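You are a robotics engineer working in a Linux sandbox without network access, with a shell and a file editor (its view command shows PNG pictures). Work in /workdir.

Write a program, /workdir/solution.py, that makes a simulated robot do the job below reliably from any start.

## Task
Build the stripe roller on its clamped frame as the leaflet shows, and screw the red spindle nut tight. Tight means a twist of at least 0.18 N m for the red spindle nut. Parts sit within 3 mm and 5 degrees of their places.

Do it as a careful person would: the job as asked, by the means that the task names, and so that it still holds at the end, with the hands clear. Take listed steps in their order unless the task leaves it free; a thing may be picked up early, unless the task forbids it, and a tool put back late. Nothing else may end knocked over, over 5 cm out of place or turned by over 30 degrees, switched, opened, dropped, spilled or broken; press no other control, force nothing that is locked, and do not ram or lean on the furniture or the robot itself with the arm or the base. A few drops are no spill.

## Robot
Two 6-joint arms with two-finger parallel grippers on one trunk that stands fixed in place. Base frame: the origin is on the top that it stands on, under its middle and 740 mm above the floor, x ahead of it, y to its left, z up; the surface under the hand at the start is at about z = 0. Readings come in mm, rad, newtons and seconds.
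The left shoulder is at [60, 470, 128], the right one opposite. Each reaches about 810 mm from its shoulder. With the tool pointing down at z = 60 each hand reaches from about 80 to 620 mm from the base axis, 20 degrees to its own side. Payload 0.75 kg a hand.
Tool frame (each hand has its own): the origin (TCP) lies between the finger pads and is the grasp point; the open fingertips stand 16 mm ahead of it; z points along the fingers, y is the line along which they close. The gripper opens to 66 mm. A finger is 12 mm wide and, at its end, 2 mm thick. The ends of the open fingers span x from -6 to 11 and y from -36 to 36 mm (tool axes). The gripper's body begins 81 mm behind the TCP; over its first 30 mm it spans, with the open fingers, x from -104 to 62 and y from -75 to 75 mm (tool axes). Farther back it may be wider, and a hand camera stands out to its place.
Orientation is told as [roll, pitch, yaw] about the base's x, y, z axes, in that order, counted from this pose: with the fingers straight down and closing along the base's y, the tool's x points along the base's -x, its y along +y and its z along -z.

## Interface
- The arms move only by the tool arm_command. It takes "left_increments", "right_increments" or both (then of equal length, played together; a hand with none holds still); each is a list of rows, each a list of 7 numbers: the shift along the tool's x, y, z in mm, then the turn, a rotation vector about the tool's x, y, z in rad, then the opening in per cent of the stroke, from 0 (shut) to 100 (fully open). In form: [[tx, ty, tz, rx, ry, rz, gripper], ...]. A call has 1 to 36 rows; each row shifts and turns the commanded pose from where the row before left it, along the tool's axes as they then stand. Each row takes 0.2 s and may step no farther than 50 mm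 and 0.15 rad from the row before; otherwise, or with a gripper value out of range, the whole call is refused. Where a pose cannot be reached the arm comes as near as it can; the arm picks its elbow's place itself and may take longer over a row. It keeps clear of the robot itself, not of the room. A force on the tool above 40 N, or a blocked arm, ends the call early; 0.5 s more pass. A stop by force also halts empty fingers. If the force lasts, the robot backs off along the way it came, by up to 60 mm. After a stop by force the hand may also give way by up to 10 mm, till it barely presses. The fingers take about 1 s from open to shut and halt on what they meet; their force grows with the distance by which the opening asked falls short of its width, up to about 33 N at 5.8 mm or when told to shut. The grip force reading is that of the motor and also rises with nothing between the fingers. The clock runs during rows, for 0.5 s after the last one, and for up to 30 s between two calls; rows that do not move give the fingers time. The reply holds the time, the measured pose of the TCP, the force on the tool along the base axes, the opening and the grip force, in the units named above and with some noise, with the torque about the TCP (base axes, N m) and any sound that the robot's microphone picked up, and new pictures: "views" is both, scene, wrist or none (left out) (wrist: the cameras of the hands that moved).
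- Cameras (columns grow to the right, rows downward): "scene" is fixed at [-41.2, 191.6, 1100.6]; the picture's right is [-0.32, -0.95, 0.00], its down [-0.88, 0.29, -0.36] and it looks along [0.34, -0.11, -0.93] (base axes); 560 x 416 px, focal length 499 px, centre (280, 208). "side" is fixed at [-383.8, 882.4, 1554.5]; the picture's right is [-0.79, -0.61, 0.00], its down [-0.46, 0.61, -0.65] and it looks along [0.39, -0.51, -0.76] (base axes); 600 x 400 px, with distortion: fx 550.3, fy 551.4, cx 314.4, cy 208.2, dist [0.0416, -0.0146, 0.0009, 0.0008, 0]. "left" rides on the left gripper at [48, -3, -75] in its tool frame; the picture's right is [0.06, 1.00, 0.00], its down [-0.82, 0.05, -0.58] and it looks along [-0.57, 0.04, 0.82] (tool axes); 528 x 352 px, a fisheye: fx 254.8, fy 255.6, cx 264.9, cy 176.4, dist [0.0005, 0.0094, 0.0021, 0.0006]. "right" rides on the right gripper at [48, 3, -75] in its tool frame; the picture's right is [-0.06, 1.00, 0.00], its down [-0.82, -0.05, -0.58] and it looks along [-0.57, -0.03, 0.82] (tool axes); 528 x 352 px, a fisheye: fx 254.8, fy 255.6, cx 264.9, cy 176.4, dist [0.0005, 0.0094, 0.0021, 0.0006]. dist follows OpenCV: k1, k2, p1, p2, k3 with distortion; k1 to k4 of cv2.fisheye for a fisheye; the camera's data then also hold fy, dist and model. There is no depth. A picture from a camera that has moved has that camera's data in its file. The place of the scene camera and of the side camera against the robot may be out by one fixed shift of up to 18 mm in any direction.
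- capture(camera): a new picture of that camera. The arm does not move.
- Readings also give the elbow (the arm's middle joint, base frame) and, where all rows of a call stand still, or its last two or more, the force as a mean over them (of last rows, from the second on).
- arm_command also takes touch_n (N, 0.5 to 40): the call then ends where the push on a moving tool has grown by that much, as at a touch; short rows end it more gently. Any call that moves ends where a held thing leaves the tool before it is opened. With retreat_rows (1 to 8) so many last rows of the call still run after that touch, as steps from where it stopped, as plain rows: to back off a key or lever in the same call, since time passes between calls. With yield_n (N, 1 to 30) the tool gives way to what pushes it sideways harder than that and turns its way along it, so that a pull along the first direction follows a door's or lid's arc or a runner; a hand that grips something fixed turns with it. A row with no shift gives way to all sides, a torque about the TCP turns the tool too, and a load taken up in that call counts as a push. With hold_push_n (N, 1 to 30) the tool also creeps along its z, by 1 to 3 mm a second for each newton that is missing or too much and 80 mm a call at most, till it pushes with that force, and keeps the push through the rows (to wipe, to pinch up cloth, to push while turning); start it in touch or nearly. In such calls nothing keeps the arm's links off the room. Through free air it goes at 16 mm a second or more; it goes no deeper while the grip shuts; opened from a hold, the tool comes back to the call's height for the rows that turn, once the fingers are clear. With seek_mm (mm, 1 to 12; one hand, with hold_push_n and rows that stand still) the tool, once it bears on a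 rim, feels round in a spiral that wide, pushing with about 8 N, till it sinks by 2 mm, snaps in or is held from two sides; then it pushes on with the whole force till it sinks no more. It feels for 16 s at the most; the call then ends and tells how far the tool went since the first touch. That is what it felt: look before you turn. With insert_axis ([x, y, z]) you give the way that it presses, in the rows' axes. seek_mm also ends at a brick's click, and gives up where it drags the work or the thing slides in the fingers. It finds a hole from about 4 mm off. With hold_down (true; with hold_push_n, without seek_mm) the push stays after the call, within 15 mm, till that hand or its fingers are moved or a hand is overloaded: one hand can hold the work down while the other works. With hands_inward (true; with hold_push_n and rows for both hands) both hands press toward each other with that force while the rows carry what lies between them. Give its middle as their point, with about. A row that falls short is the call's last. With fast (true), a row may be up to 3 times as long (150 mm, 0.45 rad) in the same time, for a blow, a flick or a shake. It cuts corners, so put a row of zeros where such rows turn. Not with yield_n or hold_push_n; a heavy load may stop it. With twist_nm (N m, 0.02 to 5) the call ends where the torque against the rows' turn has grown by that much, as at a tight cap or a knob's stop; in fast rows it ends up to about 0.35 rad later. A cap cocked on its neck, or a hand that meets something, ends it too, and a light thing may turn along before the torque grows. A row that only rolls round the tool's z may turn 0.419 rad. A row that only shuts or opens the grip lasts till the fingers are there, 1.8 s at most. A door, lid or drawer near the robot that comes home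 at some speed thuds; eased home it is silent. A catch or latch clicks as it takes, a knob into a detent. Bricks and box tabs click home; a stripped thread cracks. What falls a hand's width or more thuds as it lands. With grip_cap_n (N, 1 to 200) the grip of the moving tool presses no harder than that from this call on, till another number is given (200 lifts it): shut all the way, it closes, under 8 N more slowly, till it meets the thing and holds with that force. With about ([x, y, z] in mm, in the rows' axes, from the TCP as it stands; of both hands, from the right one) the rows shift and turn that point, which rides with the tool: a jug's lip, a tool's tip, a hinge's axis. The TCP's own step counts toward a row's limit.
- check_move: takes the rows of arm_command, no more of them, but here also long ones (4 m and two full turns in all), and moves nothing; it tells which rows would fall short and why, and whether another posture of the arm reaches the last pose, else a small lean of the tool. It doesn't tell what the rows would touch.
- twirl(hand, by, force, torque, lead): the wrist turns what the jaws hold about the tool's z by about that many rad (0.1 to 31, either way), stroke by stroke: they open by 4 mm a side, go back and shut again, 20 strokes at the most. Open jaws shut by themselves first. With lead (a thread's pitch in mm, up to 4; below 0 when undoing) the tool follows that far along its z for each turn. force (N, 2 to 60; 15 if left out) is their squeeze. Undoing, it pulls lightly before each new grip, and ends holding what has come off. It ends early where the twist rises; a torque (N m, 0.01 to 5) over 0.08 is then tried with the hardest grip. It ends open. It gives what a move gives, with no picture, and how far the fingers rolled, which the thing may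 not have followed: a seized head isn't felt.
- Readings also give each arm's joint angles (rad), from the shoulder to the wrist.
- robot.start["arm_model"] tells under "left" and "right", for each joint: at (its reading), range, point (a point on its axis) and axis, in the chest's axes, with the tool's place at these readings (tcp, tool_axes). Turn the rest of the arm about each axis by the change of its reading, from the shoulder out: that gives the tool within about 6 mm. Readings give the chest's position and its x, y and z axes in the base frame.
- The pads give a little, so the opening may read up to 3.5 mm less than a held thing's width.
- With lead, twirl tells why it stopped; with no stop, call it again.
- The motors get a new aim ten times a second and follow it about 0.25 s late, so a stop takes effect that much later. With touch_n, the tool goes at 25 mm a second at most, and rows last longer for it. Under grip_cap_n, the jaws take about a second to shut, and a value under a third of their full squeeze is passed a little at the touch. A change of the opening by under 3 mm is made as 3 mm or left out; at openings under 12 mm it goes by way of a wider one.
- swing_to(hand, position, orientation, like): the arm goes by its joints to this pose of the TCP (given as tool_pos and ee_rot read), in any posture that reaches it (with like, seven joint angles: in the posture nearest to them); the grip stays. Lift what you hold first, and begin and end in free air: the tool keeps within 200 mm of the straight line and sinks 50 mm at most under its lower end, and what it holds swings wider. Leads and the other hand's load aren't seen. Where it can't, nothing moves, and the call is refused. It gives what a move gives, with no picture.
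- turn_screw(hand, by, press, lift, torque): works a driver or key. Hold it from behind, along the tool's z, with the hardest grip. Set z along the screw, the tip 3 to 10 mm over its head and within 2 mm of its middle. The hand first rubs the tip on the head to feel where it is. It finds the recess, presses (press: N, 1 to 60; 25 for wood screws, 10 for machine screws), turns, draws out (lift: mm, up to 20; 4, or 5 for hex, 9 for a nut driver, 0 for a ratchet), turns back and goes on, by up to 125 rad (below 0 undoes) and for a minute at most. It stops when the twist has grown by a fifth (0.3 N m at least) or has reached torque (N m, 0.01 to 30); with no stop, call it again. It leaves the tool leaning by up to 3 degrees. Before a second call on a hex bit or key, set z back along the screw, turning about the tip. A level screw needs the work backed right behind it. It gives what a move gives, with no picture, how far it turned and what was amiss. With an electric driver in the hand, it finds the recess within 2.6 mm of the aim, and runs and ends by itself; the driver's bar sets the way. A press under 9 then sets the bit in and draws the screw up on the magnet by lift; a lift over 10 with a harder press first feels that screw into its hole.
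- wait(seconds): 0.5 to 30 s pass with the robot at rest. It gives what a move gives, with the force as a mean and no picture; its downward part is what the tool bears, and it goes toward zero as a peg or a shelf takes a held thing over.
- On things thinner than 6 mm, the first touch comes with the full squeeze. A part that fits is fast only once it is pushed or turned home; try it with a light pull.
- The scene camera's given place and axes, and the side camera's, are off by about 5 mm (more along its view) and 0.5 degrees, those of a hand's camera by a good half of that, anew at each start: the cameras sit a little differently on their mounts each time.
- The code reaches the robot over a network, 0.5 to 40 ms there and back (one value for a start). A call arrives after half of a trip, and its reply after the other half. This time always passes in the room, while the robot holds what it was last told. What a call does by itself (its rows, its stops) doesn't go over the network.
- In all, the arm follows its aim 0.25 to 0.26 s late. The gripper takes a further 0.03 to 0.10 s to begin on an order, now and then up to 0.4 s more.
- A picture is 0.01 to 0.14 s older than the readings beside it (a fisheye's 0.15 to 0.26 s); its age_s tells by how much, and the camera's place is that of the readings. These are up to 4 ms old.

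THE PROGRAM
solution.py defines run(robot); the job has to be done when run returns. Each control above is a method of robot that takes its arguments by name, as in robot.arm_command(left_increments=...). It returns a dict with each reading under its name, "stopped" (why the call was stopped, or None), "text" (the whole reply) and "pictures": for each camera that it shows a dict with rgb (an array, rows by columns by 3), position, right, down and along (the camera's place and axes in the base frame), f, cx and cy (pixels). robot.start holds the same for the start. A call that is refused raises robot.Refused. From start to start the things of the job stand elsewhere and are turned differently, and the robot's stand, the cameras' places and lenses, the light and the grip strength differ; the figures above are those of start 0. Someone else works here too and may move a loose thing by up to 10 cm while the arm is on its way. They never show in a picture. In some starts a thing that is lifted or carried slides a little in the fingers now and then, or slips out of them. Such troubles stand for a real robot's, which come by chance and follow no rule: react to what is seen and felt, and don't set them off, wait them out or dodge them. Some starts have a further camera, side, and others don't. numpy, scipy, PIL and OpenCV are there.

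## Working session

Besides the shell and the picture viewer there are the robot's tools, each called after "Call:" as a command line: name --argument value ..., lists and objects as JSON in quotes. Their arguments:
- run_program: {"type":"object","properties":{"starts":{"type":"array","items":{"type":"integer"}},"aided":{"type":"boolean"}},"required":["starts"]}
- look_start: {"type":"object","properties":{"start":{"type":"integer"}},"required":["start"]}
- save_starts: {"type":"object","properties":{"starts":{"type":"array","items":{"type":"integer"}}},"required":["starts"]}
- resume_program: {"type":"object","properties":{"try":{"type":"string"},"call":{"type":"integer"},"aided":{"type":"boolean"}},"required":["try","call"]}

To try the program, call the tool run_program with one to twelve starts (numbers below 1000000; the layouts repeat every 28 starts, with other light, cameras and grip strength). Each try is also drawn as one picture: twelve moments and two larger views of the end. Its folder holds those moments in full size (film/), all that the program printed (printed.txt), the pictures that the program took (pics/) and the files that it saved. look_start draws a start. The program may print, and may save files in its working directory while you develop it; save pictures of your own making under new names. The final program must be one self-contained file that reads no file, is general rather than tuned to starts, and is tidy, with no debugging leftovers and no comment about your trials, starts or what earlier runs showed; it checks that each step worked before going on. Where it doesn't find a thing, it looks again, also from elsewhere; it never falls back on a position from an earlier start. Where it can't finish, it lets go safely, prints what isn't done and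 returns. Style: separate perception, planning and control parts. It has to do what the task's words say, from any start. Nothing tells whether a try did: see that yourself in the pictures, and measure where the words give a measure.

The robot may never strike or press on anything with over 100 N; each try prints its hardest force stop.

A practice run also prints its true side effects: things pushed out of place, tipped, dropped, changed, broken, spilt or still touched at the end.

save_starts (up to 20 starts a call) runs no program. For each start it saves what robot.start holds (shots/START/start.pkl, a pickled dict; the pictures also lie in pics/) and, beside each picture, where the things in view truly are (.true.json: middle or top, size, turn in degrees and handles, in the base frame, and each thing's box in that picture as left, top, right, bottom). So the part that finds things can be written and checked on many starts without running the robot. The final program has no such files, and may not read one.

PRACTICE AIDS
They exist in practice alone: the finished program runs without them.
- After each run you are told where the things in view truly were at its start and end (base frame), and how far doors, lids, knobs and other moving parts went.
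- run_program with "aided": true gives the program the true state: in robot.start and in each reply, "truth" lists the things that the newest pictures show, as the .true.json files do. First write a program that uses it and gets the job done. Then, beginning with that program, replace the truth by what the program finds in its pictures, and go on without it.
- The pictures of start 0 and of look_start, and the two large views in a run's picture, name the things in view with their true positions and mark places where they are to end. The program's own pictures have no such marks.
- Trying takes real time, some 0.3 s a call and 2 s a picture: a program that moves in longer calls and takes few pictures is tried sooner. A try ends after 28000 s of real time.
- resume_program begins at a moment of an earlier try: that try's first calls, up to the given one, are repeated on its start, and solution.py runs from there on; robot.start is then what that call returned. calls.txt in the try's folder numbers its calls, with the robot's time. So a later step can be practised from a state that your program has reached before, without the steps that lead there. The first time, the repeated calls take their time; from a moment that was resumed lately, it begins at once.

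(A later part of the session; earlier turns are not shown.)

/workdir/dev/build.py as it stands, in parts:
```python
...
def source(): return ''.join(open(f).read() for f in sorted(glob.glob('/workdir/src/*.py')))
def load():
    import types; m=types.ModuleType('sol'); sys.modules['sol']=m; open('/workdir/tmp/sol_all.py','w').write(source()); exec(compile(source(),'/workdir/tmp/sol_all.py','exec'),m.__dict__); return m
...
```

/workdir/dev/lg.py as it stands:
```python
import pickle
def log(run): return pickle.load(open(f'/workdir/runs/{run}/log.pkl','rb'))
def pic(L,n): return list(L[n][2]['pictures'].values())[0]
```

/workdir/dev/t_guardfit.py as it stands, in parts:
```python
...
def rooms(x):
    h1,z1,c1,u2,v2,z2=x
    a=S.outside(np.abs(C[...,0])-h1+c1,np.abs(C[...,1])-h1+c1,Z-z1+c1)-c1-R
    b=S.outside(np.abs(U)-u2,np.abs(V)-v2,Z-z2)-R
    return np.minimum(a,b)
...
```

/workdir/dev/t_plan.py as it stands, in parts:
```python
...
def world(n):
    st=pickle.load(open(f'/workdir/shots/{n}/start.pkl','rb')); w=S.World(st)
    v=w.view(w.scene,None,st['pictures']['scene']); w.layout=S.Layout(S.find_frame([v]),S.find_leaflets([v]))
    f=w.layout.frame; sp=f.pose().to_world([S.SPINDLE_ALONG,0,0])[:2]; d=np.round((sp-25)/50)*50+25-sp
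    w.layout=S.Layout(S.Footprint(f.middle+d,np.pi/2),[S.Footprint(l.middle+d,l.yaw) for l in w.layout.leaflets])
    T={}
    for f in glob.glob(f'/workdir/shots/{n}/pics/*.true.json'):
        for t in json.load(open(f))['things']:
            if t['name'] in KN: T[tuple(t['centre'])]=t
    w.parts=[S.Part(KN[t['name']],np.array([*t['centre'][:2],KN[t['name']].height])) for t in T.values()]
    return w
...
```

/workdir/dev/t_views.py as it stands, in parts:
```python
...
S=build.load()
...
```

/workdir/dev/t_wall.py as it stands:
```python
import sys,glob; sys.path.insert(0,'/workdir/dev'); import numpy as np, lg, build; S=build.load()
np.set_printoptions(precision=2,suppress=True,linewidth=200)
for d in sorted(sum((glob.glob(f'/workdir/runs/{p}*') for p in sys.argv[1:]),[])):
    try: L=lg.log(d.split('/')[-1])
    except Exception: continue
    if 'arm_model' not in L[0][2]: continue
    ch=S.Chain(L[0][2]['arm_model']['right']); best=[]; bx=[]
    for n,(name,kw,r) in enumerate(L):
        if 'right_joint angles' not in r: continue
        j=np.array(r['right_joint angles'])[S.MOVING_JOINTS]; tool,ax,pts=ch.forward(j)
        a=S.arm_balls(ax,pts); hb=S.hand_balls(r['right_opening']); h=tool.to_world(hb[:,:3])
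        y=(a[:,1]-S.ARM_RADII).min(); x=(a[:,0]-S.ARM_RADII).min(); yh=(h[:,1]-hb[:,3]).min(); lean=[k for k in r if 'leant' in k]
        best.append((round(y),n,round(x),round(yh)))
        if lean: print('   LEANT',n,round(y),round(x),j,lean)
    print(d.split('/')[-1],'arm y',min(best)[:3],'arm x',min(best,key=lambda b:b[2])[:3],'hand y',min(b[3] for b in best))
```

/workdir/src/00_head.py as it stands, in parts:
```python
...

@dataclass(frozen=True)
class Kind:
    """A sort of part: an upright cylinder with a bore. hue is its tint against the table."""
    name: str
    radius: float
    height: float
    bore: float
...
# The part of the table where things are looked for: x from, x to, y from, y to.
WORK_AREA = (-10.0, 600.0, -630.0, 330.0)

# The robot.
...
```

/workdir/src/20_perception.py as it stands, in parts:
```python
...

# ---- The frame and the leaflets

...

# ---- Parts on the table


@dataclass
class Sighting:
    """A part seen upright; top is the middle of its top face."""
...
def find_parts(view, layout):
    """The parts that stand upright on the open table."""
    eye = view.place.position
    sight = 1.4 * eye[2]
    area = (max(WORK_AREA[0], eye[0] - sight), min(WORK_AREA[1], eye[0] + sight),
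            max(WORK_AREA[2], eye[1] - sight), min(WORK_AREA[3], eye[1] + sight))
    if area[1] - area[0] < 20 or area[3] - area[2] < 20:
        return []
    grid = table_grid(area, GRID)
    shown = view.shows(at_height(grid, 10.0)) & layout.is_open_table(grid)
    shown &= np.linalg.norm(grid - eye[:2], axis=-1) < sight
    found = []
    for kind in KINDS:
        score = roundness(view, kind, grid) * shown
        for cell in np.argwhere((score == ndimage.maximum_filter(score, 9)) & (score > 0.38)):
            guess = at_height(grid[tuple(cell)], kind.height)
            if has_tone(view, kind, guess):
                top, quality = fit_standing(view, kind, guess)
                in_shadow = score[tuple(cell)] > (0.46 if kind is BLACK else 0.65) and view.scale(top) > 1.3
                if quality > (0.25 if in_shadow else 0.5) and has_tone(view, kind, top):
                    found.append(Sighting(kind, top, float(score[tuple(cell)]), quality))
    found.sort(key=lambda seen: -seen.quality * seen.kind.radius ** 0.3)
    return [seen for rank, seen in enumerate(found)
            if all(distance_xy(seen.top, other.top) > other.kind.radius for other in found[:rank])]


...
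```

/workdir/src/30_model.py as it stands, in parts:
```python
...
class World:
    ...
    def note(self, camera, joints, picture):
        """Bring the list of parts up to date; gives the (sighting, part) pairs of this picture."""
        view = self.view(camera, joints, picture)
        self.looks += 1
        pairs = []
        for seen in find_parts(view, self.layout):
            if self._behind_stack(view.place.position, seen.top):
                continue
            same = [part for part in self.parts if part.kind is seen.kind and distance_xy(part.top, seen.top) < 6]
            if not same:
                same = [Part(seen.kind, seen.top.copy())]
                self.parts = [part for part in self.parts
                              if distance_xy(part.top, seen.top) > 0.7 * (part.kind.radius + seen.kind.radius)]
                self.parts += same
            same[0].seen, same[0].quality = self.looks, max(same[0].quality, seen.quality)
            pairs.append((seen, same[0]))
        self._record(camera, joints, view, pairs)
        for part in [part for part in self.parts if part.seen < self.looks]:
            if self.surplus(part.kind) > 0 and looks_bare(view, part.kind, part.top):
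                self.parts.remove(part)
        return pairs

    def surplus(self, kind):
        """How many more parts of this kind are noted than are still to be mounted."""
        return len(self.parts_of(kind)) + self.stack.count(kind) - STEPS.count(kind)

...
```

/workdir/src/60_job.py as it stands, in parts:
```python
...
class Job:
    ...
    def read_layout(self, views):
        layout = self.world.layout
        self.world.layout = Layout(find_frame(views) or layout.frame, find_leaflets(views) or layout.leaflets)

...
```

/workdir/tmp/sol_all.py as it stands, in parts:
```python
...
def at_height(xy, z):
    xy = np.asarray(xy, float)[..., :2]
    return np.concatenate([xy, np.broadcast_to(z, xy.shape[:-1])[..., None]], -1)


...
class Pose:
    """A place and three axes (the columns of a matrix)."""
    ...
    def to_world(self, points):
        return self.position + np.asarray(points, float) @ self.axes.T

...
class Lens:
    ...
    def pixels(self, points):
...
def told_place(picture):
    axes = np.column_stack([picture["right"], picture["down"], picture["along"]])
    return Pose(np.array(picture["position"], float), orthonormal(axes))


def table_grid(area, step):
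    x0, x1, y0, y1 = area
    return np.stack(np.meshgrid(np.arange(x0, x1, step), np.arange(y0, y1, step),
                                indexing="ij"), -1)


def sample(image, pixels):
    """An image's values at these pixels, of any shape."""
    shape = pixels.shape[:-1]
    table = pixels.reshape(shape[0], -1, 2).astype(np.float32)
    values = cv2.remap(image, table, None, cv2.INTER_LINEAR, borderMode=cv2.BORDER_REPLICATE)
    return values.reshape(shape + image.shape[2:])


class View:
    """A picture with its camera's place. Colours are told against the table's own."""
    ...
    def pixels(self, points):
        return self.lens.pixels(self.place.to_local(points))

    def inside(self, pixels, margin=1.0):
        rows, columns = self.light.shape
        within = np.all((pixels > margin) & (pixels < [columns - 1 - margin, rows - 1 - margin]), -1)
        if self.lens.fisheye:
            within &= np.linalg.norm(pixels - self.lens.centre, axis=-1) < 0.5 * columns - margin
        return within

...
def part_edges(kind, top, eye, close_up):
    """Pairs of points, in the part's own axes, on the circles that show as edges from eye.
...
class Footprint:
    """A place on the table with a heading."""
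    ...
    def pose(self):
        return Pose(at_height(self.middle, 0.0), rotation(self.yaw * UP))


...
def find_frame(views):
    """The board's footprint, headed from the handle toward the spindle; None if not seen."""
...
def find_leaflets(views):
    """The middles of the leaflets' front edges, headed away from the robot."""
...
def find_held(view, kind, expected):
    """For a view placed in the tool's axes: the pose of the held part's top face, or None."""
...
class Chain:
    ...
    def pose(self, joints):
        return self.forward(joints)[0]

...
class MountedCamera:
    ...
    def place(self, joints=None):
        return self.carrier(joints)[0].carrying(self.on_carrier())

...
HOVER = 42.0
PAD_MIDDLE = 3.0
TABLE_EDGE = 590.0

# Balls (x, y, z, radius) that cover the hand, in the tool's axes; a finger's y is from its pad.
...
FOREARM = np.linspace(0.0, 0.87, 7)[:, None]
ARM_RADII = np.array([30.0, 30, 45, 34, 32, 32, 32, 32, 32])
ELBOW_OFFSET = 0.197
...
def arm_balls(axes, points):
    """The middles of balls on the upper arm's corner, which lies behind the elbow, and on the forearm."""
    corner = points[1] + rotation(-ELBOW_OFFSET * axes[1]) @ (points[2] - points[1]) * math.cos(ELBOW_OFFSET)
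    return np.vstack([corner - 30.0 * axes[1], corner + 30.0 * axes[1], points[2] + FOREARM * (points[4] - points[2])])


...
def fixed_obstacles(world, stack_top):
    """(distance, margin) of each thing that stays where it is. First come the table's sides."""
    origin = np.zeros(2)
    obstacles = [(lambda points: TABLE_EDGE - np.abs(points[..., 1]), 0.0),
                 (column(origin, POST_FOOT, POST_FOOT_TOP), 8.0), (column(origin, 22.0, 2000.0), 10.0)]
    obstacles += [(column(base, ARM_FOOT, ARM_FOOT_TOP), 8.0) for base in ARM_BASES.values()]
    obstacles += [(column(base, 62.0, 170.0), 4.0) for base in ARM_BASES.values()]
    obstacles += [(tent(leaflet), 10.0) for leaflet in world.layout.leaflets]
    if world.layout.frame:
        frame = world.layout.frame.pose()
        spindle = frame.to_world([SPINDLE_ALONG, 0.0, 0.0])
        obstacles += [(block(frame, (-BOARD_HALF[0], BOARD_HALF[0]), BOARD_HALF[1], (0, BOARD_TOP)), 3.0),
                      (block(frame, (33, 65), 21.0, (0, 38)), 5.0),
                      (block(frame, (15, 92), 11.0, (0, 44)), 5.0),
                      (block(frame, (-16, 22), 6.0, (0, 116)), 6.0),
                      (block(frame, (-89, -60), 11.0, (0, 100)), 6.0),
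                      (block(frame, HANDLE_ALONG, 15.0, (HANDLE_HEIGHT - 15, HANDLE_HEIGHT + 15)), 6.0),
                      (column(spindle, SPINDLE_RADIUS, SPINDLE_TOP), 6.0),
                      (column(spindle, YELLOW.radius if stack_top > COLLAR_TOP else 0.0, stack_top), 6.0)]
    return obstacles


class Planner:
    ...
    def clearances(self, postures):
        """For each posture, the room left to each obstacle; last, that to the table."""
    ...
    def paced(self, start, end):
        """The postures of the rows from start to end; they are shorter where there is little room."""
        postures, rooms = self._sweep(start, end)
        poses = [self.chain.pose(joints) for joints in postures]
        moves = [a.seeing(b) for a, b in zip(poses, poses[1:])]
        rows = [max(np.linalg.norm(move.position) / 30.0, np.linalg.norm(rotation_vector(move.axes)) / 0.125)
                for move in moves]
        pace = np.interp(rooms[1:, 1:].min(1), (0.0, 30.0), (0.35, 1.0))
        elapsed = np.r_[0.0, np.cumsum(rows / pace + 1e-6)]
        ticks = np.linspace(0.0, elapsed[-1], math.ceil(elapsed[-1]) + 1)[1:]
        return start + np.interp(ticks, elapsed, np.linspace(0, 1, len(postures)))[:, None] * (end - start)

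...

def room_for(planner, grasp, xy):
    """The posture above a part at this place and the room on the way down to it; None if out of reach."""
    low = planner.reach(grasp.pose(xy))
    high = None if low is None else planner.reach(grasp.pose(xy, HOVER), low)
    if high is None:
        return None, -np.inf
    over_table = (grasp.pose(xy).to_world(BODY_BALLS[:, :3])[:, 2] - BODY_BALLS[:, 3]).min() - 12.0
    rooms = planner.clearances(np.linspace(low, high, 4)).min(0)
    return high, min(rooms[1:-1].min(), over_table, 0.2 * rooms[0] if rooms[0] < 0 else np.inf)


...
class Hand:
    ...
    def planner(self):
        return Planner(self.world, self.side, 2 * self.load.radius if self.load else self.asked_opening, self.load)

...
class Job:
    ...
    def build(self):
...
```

View /workdir/tmp/v.png

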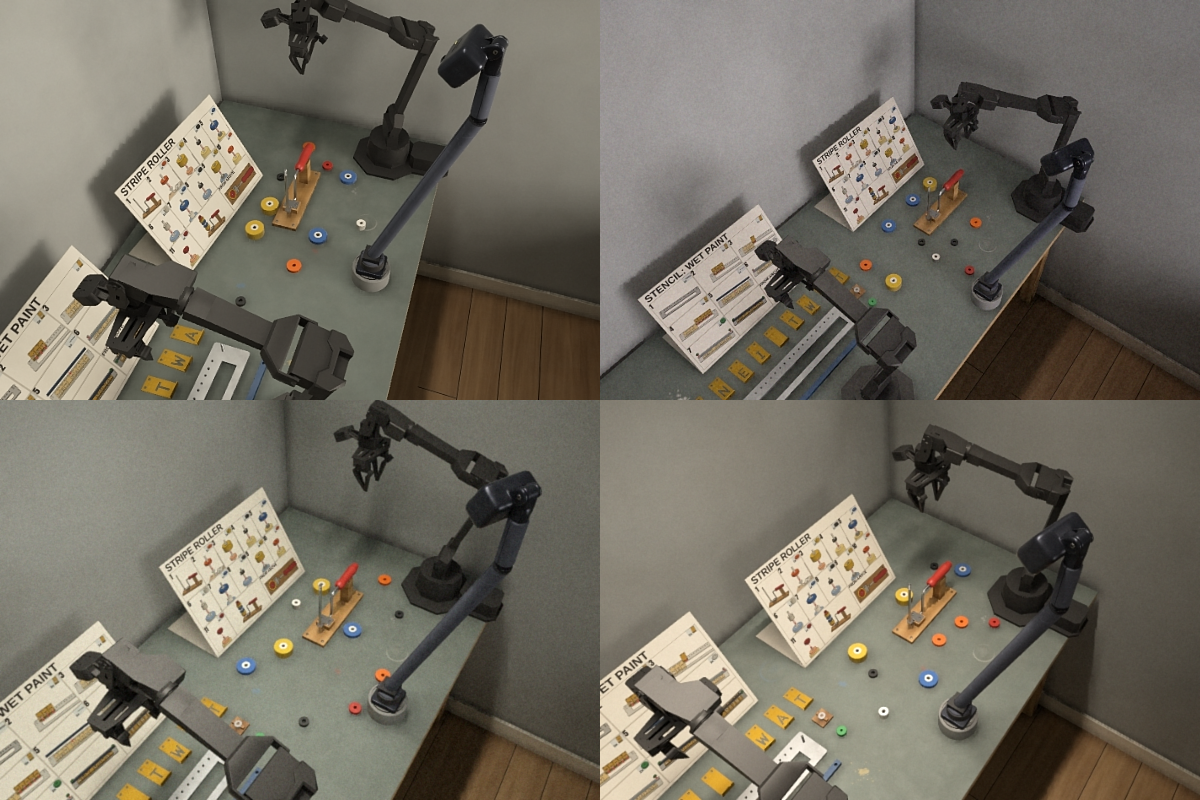

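View /workdir/runs/020_start11/film.png

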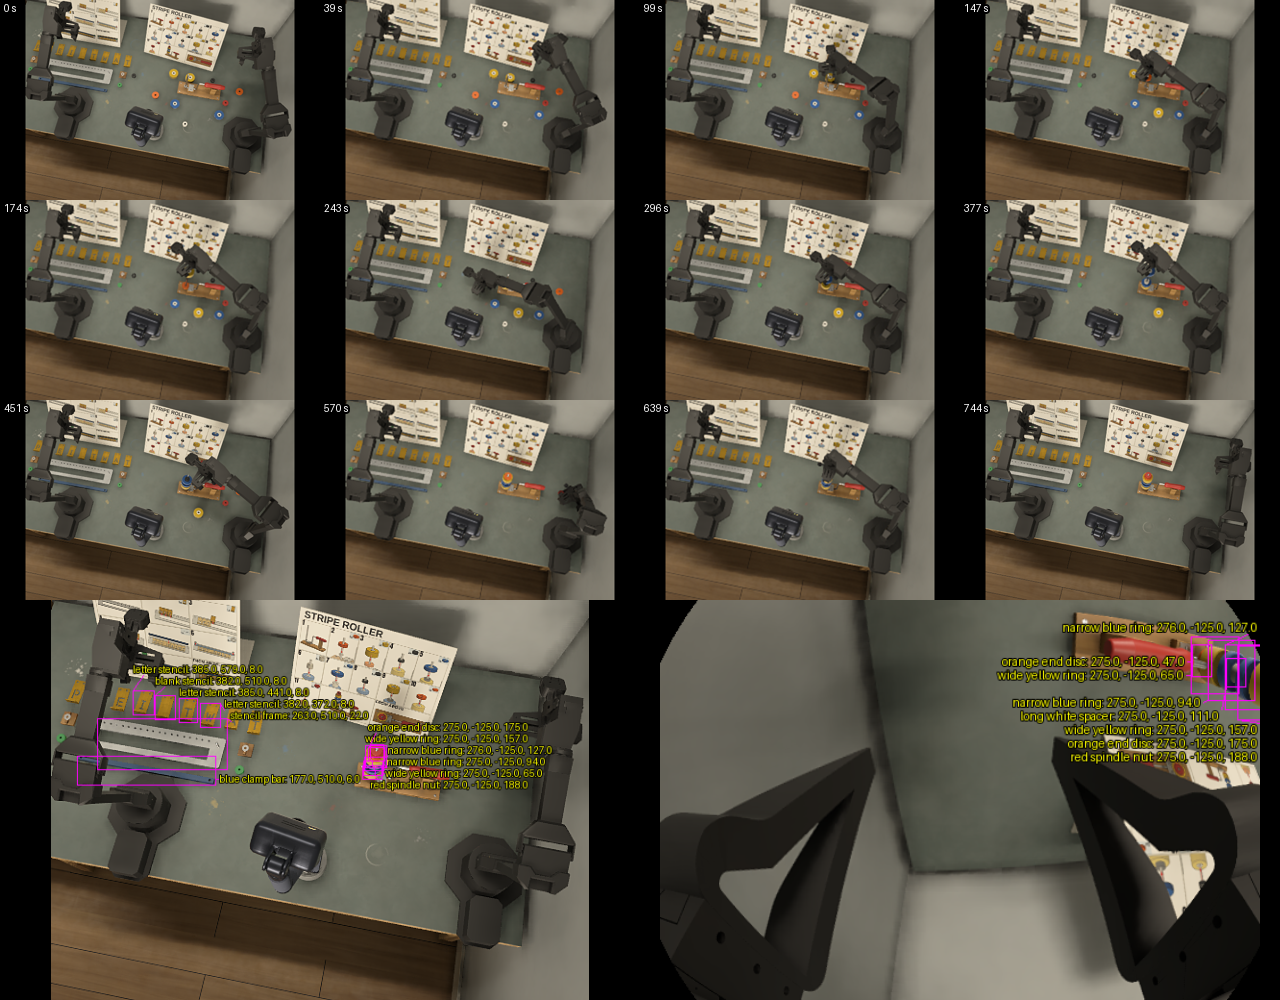

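```bash
cd /workdir; cat > dev/t_wall2.py <<'E'
import sys,pickle,json,cv2; sys.path.insert(0,'/workdir/dev'); import numpy as np, build; S=build.load()
ims=[]
for n in (0,11,19,4,23,6,8,39):
    st=pickle.load(open(f'/workdir/shots/{n}/start.pkl','rb'))
    row=[]
    for cam in ('scene','right'):
        p=st['pictures'][cam]; v=S.View(p,S.told_place(p))
        g=S.table_grid((150,600,-760,-460),2.0); px=v.pixels(S.at_height(g,0.)); im=S.sample(v.rgb,px)*v.inside(px)[...,None]
        im=np.ascontiguousarray(np.clip(im*1.4,0,255)[::-1,::-1,::-1]).astype('uint8')
        for y in (-550,-600,-650,-700): c=int((-460-y)/2); im[:12,c]=(0,0,255); im[-12:,c]=(0,0,255); im[106:118,c]=(0,0,255)
        cv2.putText(im,f'{n}',(2,30),0,.5,(0,255,255)); row.append(im)
    ims.append(np.vstack(row))
cv2.imwrite('/workdir/tmp/v.png',cv2.resize(np.hstack(ims),None,fx=1.3,fy=1.3))
E
python3 dev/t_wall2.py
```

```text
(no output)
```

View /workdir/tmp/v.png

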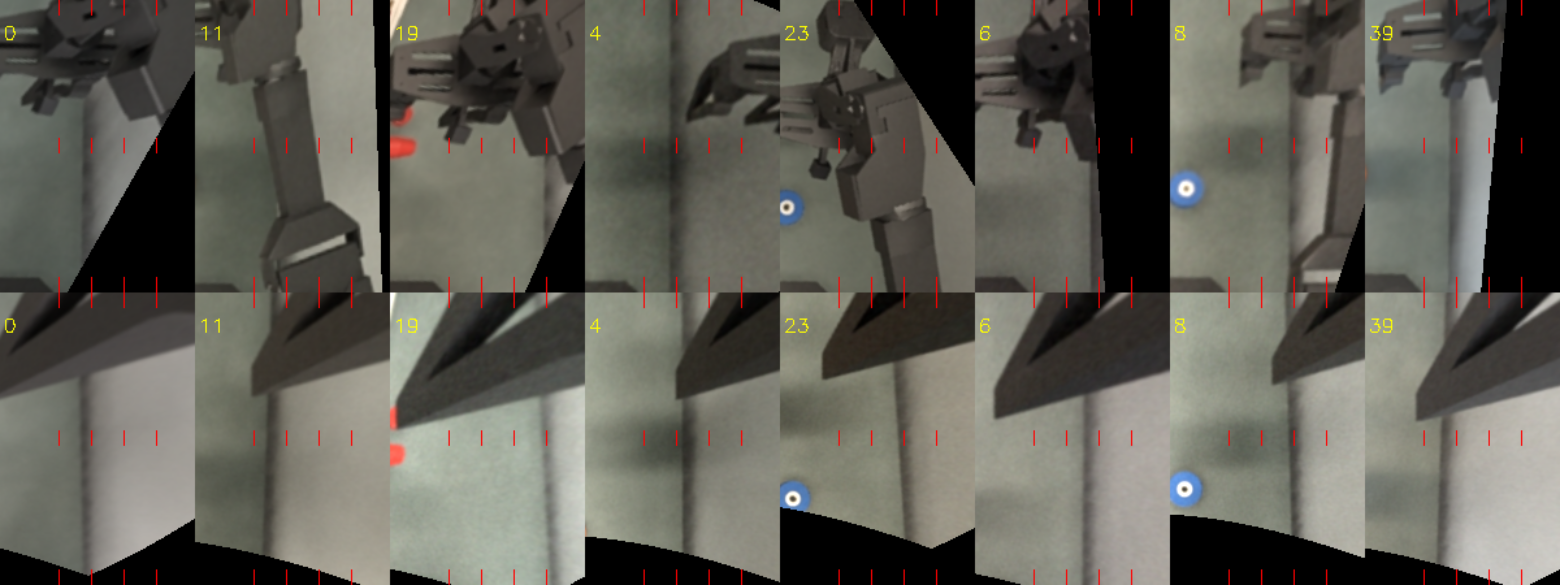

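```bash
cd /workdir; cat dev/t_views.py | head -30; cat > dev/t_wall3.py <<'E'
import sys,pickle,glob; sys.path.insert(0,'/workdir/dev'); import numpy as np, build, lg; S=build.load()
def profile(views):
    ys=np.arange(-560.,-760.,-1.); g=np.stack(np.meshgrid(np.arange(180.,560.,6.),ys,indexing='ij'),-1)
    rows=[]
    for v in views:
        px=[v.pixels(S.at_height(g+[0,d],0.)) for d in (9,0,-9)]
        a,b,c=(S.sample(v.light,p) for p in px)
        r=np.minimum(a-b,c-b).clip(-.1,.1)*v.inside(px[2])*v.inside(px[0])
        rows.append(r)
    return ys,np.sum(rows,0).mean(0)
for d in sorted(glob.glob('/workdir/runs/015*')+glob.glob('/workdir/runs/020*')):
    L=lg.log(d.split('/')[-1]); V=pickle.load(open(d+'/views.pkl','rb'))
    ns=[n for n in sorted(V) if n<30 and n>0]
    views=[S.View(lg.pic(L,n),S.Pose(V[n]['pos'],V[n]['axes'])) for n in ns]
    ys,p=profile(views); k=p.argmax(); far=np.abs(ys-ys[k])>15
    sp=[V[n]['spindle'] for n in V if V[n]['spindle'] is not None][-1]
    each=[profile([v])[1] for v in views]
    print(d[-12:],ys[k],round(p[k],3),'second',round(p[far].max(),3),'wall-spindle',round(ys[k]-sp[1]),[(n,int(ys[e.argmax()]),round(float(e.max()),2)) for n,e in zip(ns,each) if e.max()>0.01])
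E
python3 dev/t_wall3.py
```

```text
"""find_parts on all logged views: sightings that match no known part, and near parts missed."""
import sys,pickle,glob; sys.path.insert(0,'/workdir/dev')
from lg import *; import build, numpy as np, cv2
cv2.setNumThreads(1)
np.set_printoptions(precision=1,suppress=True,linewidth=200)
S=build.load()
def one(f):
    run=f.split('/')[-2]; L=log(run); out=[]
    for n,d in pickle.load(open(f,'rb')).items():
        if not d['caller'].startswith('note<') or d['spindle'] is None: continue
        v=S.View(pic(L,n),S.Pose(d['pos'],d['axes'])); lay=S.Layout(S.Footprint(*d['layout'][0]),[S.Footprint(*l) for l in d['layout'][1]])
        F=S.find_parts(v,lay)
        for s in F:
            if not any(k==s.kind.name and S.distance_xy(t,s.top)<6 for k,t in d['parts']): out.append(f'{run} {n} {d["caller"]} NEW {s.kind.name} {s.top} c{s.contrast:.2f} q{s.quality:.2f} stack{d["stack"]}')
        if d['caller']=='note<pick':
            k,t=min(d['parts'],key=lambda p:np.linalg.norm(v.pixels(p[1])-[265,125]))
            if not any(k==s.kind.name and S.distance_xy(t,s.top)<6 for s in F): out.append(f'{run} {n} MISS {k} {t}')
    return out
if __name__=='__main__':
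    from multiprocessing import Pool
    for o in Pool(2).map(one,sorted(glob.glob('/workdir/runs/%s*/views.pkl'%sys.argv[1]))): print('\n'.join(o))
s/015_start1 -638.0 -0.048 second -0.114 wall-spindle -464 [(3, -638, 0.05), (16, -637, 0.02), (18, -639, 0.01), (22, -635, 0.01)]
/015_start10 -637.0 -0.056 second -0.12 wall-spindle -465 [(3, -635, 0.07), (16, -636, 0.01), (22, -639, 0.02)]
/015_start11 -589.0 -0.012 second -0.092 wall-spindle -463 [(3, -588, 0.04), (16, -585, 0.02), (18, -589, 0.04), (22, -589, 0.02)]
/015_start16 -596.0 0.057 second -0.084 wall-spindle -467 [(3, -594, 0.04), (16, -594, 0.03), (18, -596, 0.05), (22, -595, 0.02)]
/015_start21 -637.0 0.037 second -0.101 wall-spindle -465 [(3, -635, 0.07), (18, -638, 0.02), (22, -638, 0.02)]
/015_start23 -641.0 0.01 second -0.099 wall-spindle -468 [(3, -638, 0.03), (16, -636, 0.02), (18, -640, 0.03), (22, -643, 0.02)]
/015_start24 -590.0 0.113 second -0.108 wall-spindle -463 [(3, -590, 0.07), (16, -588, 0.03), (18, -590, 0.05), (22, -590, 0.02)]
/015_start26 -693.0 0.053 second -0.133 wall-spindle -465 [(3, -692, 0.05), (18, -693, 0.01), (22, -693, 0.01), (26, -693, 0.01)]
/015_start27 -587.0 0.012 second -0.084 wall-spindle -462 [(3, -587, 0.04), (16, -585, 0.03), (18, -587, 0.05)]
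s/015_start3 -645.0 -0.096 second -0.099 wall-spindle -463 [(3, -574, 0.05), (16, -646, 0.03), (22, -642, 0.01)]
s/015_start4 -592.0 0.0 second -0.092 wall-spindle -466 [(3, -590, 0.08), (16, -594, 0.03), (22, -593, 0.02)]
s/015_start5 -640.0 0.058 second -0.093 wall-spindle -463 [(3, -638, 0.05), (16, -637, 0.01), (18, -641, 0.04), (22, -642, 0.02)]
020_start101 -594.0 0.055 second -0.101 wall-spindle -469 [(3, -591, 0.09), (16, -591, 0.03), (18, -595, 0.02), (22, -592, 0.02)]
020_start102 -637.0 -0.022 second -0.112 wall-spindle -462 [(3, -637, 0.07), (16, -634, 0.02), (18, -638, 0.02), (22, -637, 0.01)]
020_start104 -597.0 0.096 second -0.101 wall-spindle -468 [(3, -596, 0.07), (16, -597, 0.04), (18, -597, 0.04), (22, -597, 0.02)]
/020_start11 -589.0 0.019 second -0.088 wall-spindle -464 [(3, -589, 0.04), (16, -584, 0.02), (18, -587, 0.05), (22, -588, 0.02)]
s/020_start4 -592.0 -0.0 second -0.094 wall-spindle -467 [(3, -589, 0.08), (16, -594, 0.03), (22, -593, 0.02)]
/020_start90 -759.0 -0.101 second -0.129 wall-spindle -586 [(3, -635, 0.04), (16, -632, 0.01)]
/020_start92 -636.0 -0.011 second -0.095 wall-spindle -466 [(16, -629, 0.01), (18, -635, 0.03), (22, -638, 0.02)]
/020_start93 -594.0 0.078 second -0.09 wall-spindle -466 [(3, -594, 0.07), (16, -592, 0.03), (18, -594, 0.04), (22, -593, 0.02)]
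/020_start96 -637.0 -0.004 second -0.116 wall-spindle -465 [(3, -638, 0.08), (18, -636, 0.02), (22, -637, 0.02)]
/020_start97 -588.0 0.093 second -0.081 wall-spindle -466 [(3, -587, 0.09), (16, -583, 0.02), (18, -587, 0.05), (22, -587, 0.02)]
/020_start98 -593.0 0.07 second -0.106 wall-spindle -468 [(3, -593, 0.07), (16, -591, 0.04), (18, -593, 0.05), (22, -593, 0.02)]
/020_start99 -642.0 -0.012 second -0.093 wall-spindle -465 [(3, -642, 0.05), (16, -642, 0.03), (22, -643, 0.02)]
```

```bash
cd /workdir; python3 - <<'E'
import sys; sys.path.insert(0,'dev'); from ed import *
sub('src/20_perception.py',('''@dataclass
class Layout:
    """Where the fixed things stand."""
    frame: Footprint = None
    leaflets: list = field(default_factory=list)
''','''def find_wall(views):
    """How far to the right the wall stands, by the dark seam where it meets the table; None if not seen."""
    grid = table_grid((180, 560, -760, -570), 2.0)
    darkness = 0.0
    for view in views:
        near, seam, far = (view.pixels(at_height(grid + [0.0, step], 0.0)) for step in (9.0, 0.0, -9.0))
        shown = view.inside(near) & view.inside(far)
        steps = [(sample(view.light, side) - sample(view.light, seam)).clip(-0.1, 0.1) for side in (near, far)]
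        darkness += np.maximum((steps * shown).mean(1).min(0), 0.0)
    return -grid[0, darkness.argmax(), 1] if darkness.max() > 0.04 else None


@dataclass
class Layout:
    """Where the fixed things stand. Until it is seen, the wall is taken to be close by the arm's base."""
    frame: Footprint = None
    leaflets: list = field(default_factory=list)
    wall: float = NEAREST_WALL
'''),("# ---- The frame and the leaflets","# ---- The frame, the leaflets and the wall"))
sub('src/00_head.py',("WORK_AREA = (-10.0, 600.0, -630.0, 330.0)\n","WORK_AREA = (-10.0, 600.0, -690.0, 330.0)\nNEAREST_WALL = 588.0\n"))
E
sed -i 's/(steps \* shown)/(np.array(steps) * shown)/' src/20_perception.py
cat > dev/t_wall3.py <<'E'
import sys,pickle,glob; sys.path.insert(0,'/workdir/dev'); import numpy as np, build, lg
src=build.source().replace("    return -grid[0, darkness.argmax(), 1] if","    global DK; DK=darkness\n    return -grid[0, darkness.argmax(), 1] if"); build.source=lambda:src; S=build.load()
for d in sorted(glob.glob('/workdir/runs/014*')+glob.glob('/workdir/runs/015*')+glob.glob('/workdir/runs/020*')):
    L=lg.log(d.split('/')[-1]); V=pickle.load(open(d+'/views.pkl','rb'))
    ns=[n for n in sorted(V) if n<30 and n>0 and 'survey' in V[n]['caller']]
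    views=[S.View(lg.pic(L,n),S.Pose(V[n]['pos'],V[n]['axes'])) for n in ns]
    w=S.find_wall(views); p=S.DK; k=p.argmax(); far=np.abs(np.arange(len(p))-k)>7
    sp=[V[n]['spindle'] for n in V if V[n]['spindle'] is not None][-1]
    print(d[-12:],len(ns),w,round(p[k],3),'second',round(p[far].max(),3),'wall-spindle',w and round(w+sp[1]))
E
python3 dev/t_wall3.py
```

```text
s/014_start0 12 588.0 0.203 second 0.007 wall-spindle 463
/014_start19 12 686.0 0.09 second 0.011 wall-spindle 465
s/014_start2 12 590.0 0.216 second 0.009 wall-spindle 463
s/014_start7 12 644.0 0.154 second 0.007 wall-spindle 467
s/015_start1 12 638.0 0.108 second 0.005 wall-spindle 464
/015_start10 12 636.0 0.111 second 0.008 wall-spindle 464
/015_start11 12 590.0 0.161 second 0.045 wall-spindle 464
/015_start16 12 596.0 0.146 second 0.004 wall-spindle 467
/015_start21 12 636.0 0.151 second 0.007 wall-spindle 464
/015_start23 12 640.0 0.131 second 0.012 wall-spindle 467
/015_start24 12 590.0 0.212 second 0.027 wall-spindle 463
/015_start26 12 692.0 0.149 second 0.004 wall-spindle 464
/015_start27 12 586.0 0.158 second 0.002 wall-spindle 461
s/015_start3 12 646.0 0.076 second 0.057 wall-spindle 464
s/015_start4 12 590.0 0.125 second 0.007 wall-spindle 464
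s/015_start5 12 640.0 0.155 second 0.003 wall-spindle 463
020_start101 12 594.0 0.178 second 0.001 wall-spindle 469
020_start102 12 638.0 0.147 second 0.01 wall-spindle 463
020_start104 12 596.0 0.19 second 0.015 wall-spindle 467
/020_start11 12 588.0 0.159 second 0.05 wall-spindle 463
s/020_start4 12 590.0 0.13 second 0.006 wall-spindle 465
/020_start90 12 634.0 0.08 second 0.009 wall-spindle 461
/020_start92 12 634.0 0.099 second 0.02 wall-spindle 464
/020_start93 12 594.0 0.215 second 0.006 wall-spindle 466
/020_start96 12 638.0 0.132 second 0.009 wall-spindle 466
/020_start97 12 588.0 0.207 second 0.006 wall-spindle 466
/020_start98 12 592.0 0.199 second 0.025 wall-spindle 467
/020_start99 12 642.0 0.136 second 0.015 wall-spindle 465
```

```bash
cd /workdir; python3 - <<'E'
import sys; sys.path.insert(0,'dev'); from ed import *
sub('src/40_planning.py',
("TABLE_EDGE = 590.0\n",""),
("ARM_RADII = np.array([30.0, 30, 45, 34, 32, 32, 32, 32, 32])","ARM_RADII = np.array([20.0, 28, 28, 45, 34, 32, 32, 32, 32, 32])"),
('''    """The middles of balls on the upper arm's corner, which lies behind the elbow, and on the forearm."""''',
 '''    """The middles of balls on the upper arm's corner behind the elbow, on the elbow's motors and on the forearm."""'''),
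("    return np.vstack([corner - 30.0 * axes[1], corner + 30.0 * axes[1], points[2] + FOREARM * (points[4] - points[2])])",
 "    motors = corner + 0.58 * (points[2] - corner) + np.outer([-46.0, 46.0], axes[1])\n    return np.vstack([corner, motors, points[2] + FOREARM * (points[4] - points[2])])"),
(''' that stays where it is. First come the table's sides."""''',''' that stays where it is."""'''),
("(lambda points: TABLE_EDGE - np.abs(points[..., 1]), 0.0)","(lambda points: world.layout.wall - np.abs(points[..., 1]), 9.0)"),
("rooms[1:, 1:].min(1)","rooms[1:].min(1)"),
("""    rooms = planner.clearances(np.linspace(low, high, 4)).min(0)
    return high, min(rooms[1:-1].min(), over_table, 0.2 * rooms[0] if rooms[0] < 0 else np.inf)
""","""    return high, min(planner.clearances(np.linspace(low, high, 4))[:, :-1].min(), over_table)
"""),
('''def room_for(planner, grasp, xy):
    """The posture above a part at this place and the room on the way down to it; None if out of reach."""
    low = planner.reach(grasp.pose(xy))
    high = None if low is None else planner.reach(grasp.pose(xy, HOVER), low)
''','''def room_for(planner, grasp, xy):
    """The posture above a part at this place and the room on the way down to it; None if out of reach."""
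    reach = planner.reach if grasp.joints is None else planner.chain.inverse
    low = reach(grasp.pose(xy), grasp.joints)
    high = None if low is None else reach(grasp.pose(xy, HOVER), low)
'''))
sub('src/60_job.py',("Layout(find_frame(views) or layout.frame, find_leaflets(views) or layout.leaflets)",
"Layout(find_frame(views) or layout.frame, find_leaflets(views) or layout.leaflets,\n                                   find_wall(views) or layout.wall)"))
sub('dev/t_plan.py',("[S.Footprint(l.middle+d,l.yaw) for l in w.layout.leaflets])","[S.Footprint(l.middle+d,l.yaw) for l in w.layout.leaflets],465-(sp+d)[1])"))
sub('dev/t_wall.py',("y=(a[:,1]-S.ARM_RADII).min();","y=(a[:,1]-S.ARM_RADII).min();"))
E
python3 dev/t_wall.py 011_start0 020 | cut -c1-100; (for a in 0 14; do python3 dev/t_plan.py $a $((a+14)) > tmp/plan_$a.txt 2>&1 & done; wait); cat tmp/plan_0.txt tmp/plan_14.txt | python3 -c "
import sys,re
for l in sys.stdin:
    h,*rest=l.strip().split(' | '); n=h.split()[0]; items=[' '.join(h.split()[2:])]+rest
    print(n,[(i,x) for i,x in enumerate(items) if 'None' in x or 'NONE' in x or 'miss' in x or float(x.split('/')[0])<5])"
```

```text
   LEANT 19 -589 -45 [ 1.1  -0.38  1.83 -0.01  1.37 -0.04] ['the right upper arm leant on something,
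   LEANT 20 -590 -45 [ 1.1  -0.38  1.83 -0.    1.36 -0.02] ['the right upper arm leant on something,
   LEANT 21 -590 -45 [ 1.1  -0.38  1.83 -0.    1.36 -0.02] ['the right upper arm leant on something,
   LEANT 23 -448 18 [ 1.19  0.15  1.24 -0.    1.65  1.48] ['the right upper arm leant on something, 
011_start0 arm y (-590, 20, -45) arm x (-544, 2, -56) hand y -549
020_start101 arm y (-551, 15, -31) arm x (-543, 10, -61) hand y -551
020_start102 arm y (-576, 0, -76) arm x (-576, 0, -76) hand y -592
020_start104 arm y (-552, 176, -24) arm x (-545, 70, -64) hand y -549
   LEANT 284 -588 -118 [ 0.34 -0.59  2.72  0.36  0.73 -0.67] ['the right upper arm leant on somethin
   LEANT 286 -581 -99 [ 0.35 -0.51  2.78  0.44  0.61 -0.78] ['the right upper arm leant on something
020_start11 arm y (-588, 284, -118) arm x (-588, 284, -118) hand y -566
020_start4 arm y (-569, 197, -26) arm x (-543, 12, -63) hand y -582
020_start90 arm y (-552, 245, -33) arm x (-542, 193, -63) hand y -588
020_start92 arm y (-553, 149, 62) arm x (-544, 4, -62) hand y -590
020_start93 arm y (-567, 102, -33) arm x (-543, 154, -63) hand y -549
020_start96 arm y (-566, 188, 145) arm x (-542, 152, -61) hand y -583
020_start97 arm y (-551, 15, -32) arm x (-543, 209, -67) hand y -553
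020_start98 arm y (-562, 237, -28) arm x (-544, 216, -65) hand y -551
020_start99 arm y (-562, 0, -31) arm x (-543, 179, -63) hand y -549
0 [(6, '4/3/3')]
1 []
2 []
3 [(4, '1/3/4 R t-0.2 [ 403. -276.]->[ 210. -240.]')]
4 []
5 [(9, '3/3/3 R t0.7 [ 379. -174.]->[350. -60.]')]
6 []
7 [(5, '2/3/4'), (8, '3/3/4 R t0.4 [ 354. -241.]->[330. -60.]'), (9, '4/4/4')]
8 []
9 []
10 []
11 [(2, '4/3/2 R t-0.7 [ 353. -274.]->[ 390. -340.]'), (7, '-3/3/4 R t0.55 [ 339. -143.]->[250.   0.]')]
12 []
13 []
14 []
15 []
16 [(4, '3/3/3')]
17 []
18 []
19 []
20 []
21 [(0, '3/3/3')]
22 []
23 [(1, '2/3/4')]
24 [(5, '4/3/3')]
25 [(9, '4/4/4')]
26 []
27 []
```

```bash
cd /workdir; python3 dev/t_views.py 020 | grep -v '^$' | cut -c1-150; python3 - <<'E'
import pickle
V=pickle.load(open('/workdir/runs/020_start11/views.pkl','rb'))
for n in (280,283,285,291,294):
    if n in V: print(n,V[n]['caller'],[(k,t.round(1).tolist()) for k,t in V[n]['parts']])
E
```

```text
020_start102 256 note<pick NEW orange end disc [ 191.9 -552.5   10. ] c0.59 q0.65 stack8
020_start102 256 MISS orange end disc [ 211.1 -499.    10. ]
020_start4 34 note<pick NEW narrow blue ring [ 182.3 -223.4   13. ] c0.74 q0.46 stack0
020_start4 34 MISS narrow blue ring [ 200.4 -179.5   13. ]
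020_start92 142 note<pick NEW narrow blue ring [ 335.5 -504.6   13. ] c0.86 q0.76 stack5
020_start92 142 MISS narrow blue ring [ 298.6 -467.9   13. ]
020_start92 144 note<pick NEW narrow blue ring [ 354.4 -521.7   13. ] c0.83 q0.69 stack5
020_start92 144 MISS narrow blue ring [ 335.5 -504.6   13. ]
020_start92 174 note<set_aside NEW short black spacer [230.7 -84.8  10. ] c0.48 q0.30 stack6
020_start97 204 note<set_aside NEW short black spacer [249.4 -27.2  10. ] c0.58 q0.29 stack7
020_start98 35 note<pick NEW orange end disc [131.1 -70.1  10. ] c0.88 q0.90 stack0
020_start98 35 MISS orange end disc [ 110.8 -119.5   10. ]
280 look_at_scene<mount [('red spindle nut', [236.9, -360.2, 16.0])]
283 pick<fetch [('red spindle nut', [236.9, -360.1, 16.0]), ('short black spacer', [266.6, -348.9, 10.0])]
285 pick<fetch [('red spindle nut', [236.9, -360.1, 16.0])]
291 pick<fetch [('red spindle nut', [236.9, -360.0, 16.0]), ('short black spacer', [265.7, -349.5, 10.0])]
294 pick<fetch [('red spindle nut', [236.9, -360.0, 16.0])]
```

```bash
cd /workdir; python3 - <<'E'
import sys; sys.path.insert(0,'dev'); from ed import *
sub('src/30_model.py',("""            if not same:
                same = [""","""            if not same and seen.quality < CLEAR_SIGHTING and self.surplus(seen.kind) >= 0:
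                continue
            if not same:
                same = ["""))
sub('src/20_perception.py',("(0.25 if in_shadow else 0.5)","(0.25 if in_shadow else CLEAR_SIGHTING)"),("# ---- Parts on the table\n\n","# ---- Parts on the table\n\nCLEAR_SIGHTING = 0.5\n\n"))
E
cat > dev/t_slide.py <<'E'
import glob,re,sys,numpy as np
for f in sorted(glob.glob(f'/workdir/runs/{sys.argv[1]}*/trace.txt')):
    out=[];k=''
    for l in open(f):
        if 'choose ==' in l: k=l.split('==')[1].split()[1][:3]+('' if 'right tilt 0.0' in l else '*')
        if 'find_held' in l:
            v=[np.array(x.split(),float) for x in re.findall(r'\[([^\]]*)\]',l)]
            if len(v)<4: out.append(k+':NONE'); continue
            d=v[2]-v[0]; a=v[3][0]-v[1][0]
            if abs(d[0])>2 or not -3<d[2]<2 or abs(a)>4: out.append(f"{k}:{d[0]:.1f},{d[2]:.1f},{a:.0f}°(q{l.split('q')[-1].strip()})")
    t=open(f).read()
    print(f.split('/')[-2],' '.join(out),'| seeks',t.count('seek_mm'),'stops',len(re.findall('stopped in row(?!.*twist)',t)),'reach',t.count('out of reach'), 'maxF',max(float(np.linalg.norm(eval(x))) for x in re.findall(r' F(\[[^\]]*\])',t)).__round__())
E
python3 dev/t_slide.py 020
```

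```text
020_start101 end:-0.3,2.7,2°(q0.77) yel:-1.1,7.6,-2°(q0.70) | seeks 0 stops 1 reach 0 maxF 17
020_start102 whi:0.6,-3.4,0°(q0.77) spi:-1.9,-1.8,-9°(q0.70) | seeks 0 stops 1 reach 0 maxF 12
020_start104 whi:2.5,-1.9,1°(q0.62) spi:-1.7,-1.8,-9°(q0.75) | seeks 1 stops 2 reach 0 maxF 14
020_start11 :-1.1,5.7,-1°(q0.72) bla:2.8,-1.6,15°(q0.70) spi*:1.7,-2.1,12°(q0.76) | seeks 0 stops 1 reach 1 maxF 15
020_start4 yel:-0.8,3.2,-1°(q0.72) whi:1.7,-3.7,1°(q0.79) yel:-0.3,9.0,-0°(q0.81) end:1.4,-3.2,3°(q0.71) | seeks 0 stops 1 reach 0 maxF 13
020_start90 spi:2.0,-3.3,2°(q0.72) | seeks 0 stops 1 reach 0 maxF 14
020_start92 yel:-1.2,3.4,-0°(q0.72) whi:-1.2,1.3,-4°(q0.74) end:-0.8,2.1,-1°(q0.81) | seeks 0 stops 1 reach 0 maxF 11
020_start93 bla:0.9,-3.2,1°(q0.81) spi:-1.2,-2.4,-10°(q0.74) | seeks 1 stops 1 reach 0 maxF 14
020_start96 yel:0.9,2.1,0°(q0.73) blu*:-1.5,4.5,-1°(q0.78) bla*:2.1,-0.7,14°(q0.86) | seeks 0 stops 1 reach 0 maxF 14
020_start97 end*:0.3,-1.4,5°(q0.90) | seeks 0 stops 1 reach 0 maxF 16
020_start98  | seeks 0 stops 1 reach 0 maxF 14
020_start99 spi:0.5,-3.1,0°(q0.72) | seeks 0 stops 1 reach 0 maxF 20
```

```bash
cd /workdir; cat > dev/t_held.py <<'E'
import sys,pickle,glob,cv2; sys.path.insert(0,'/workdir/dev'); import numpy as np, build; S=build.load()
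np.set_printoptions(precision=1,suppress=True,linewidth=200)
KN={k.name:k for k in S.KINDS}
def cases(pre):
    for f in sorted(sum((glob.glob(f'/workdir/runs/{p}*/held.pkl') for p in pre),[])):
        for i,(k,p,cp,ca,ep,ea) in enumerate(pickle.load(open(f,'rb'))):
            yield f.split('/')[-2]+f':{i}',KN[k],p,S.Pose(cp,ca),S.Pose(ep,ea)
def draw(v,p,k,tops,label,half=75,z=4):
    c=v.pixels(tops[-1].position).round().astype(int); im=cv2.resize(np.ascontiguousarray(p['rgb'][:,:,::-1]),None,fx=z,fy=z,interpolation=cv2.INTER_CUBIC)
    for top,col in zip(tops,[(255,128,0),(0,255,0)]):
        e,_=S.part_edges(k,top,v.place.position,True)
        for q in v.pixels(top.to_world(e[0])): cv2.circle(im,tuple(((q+.5)*z).astype(int).tolist()),1,col,-1)
    im=cv2.copyMakeBorder(im,half*z,half*z,half*z,half*z,0)[c[1]*z:(c[1]+2*half)*z,c[0]*z:(c[0]+2*half)*z].copy(); cv2.putText(im,label,(2,14),0,.5,(255,255,255)); return im
if __name__=='__main__':
    ims=[]
    for name,k,p,cam,e in cases(['020']):
        if k not in (S.NUT,S.YELLOW): continue
        v=S.View(p,cam); top,q=S.find_held(v,k,e)
        d=top.position-e.position; a=np.degrees(top.axes[0,2]-e.axes[0,2])
        if abs(a)>6 or d[2]>5: ims.append(cv2.resize(draw(v,p,k,[e,top],f'{name} {d} {a:.0f} q{q:.2f}',*((60,4) if k is S.NUT else (100,3))),(480,480)))
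    ims=ims[:6]; ims+= [0*ims[0]]*(6-len(ims)); cv2.imwrite('/workdir/tmp/v.png',np.vstack([np.hstack(ims[:3]),np.hstack(ims[3:6])]))
E
python3 dev/t_held.py
```

```text
(no output)
```

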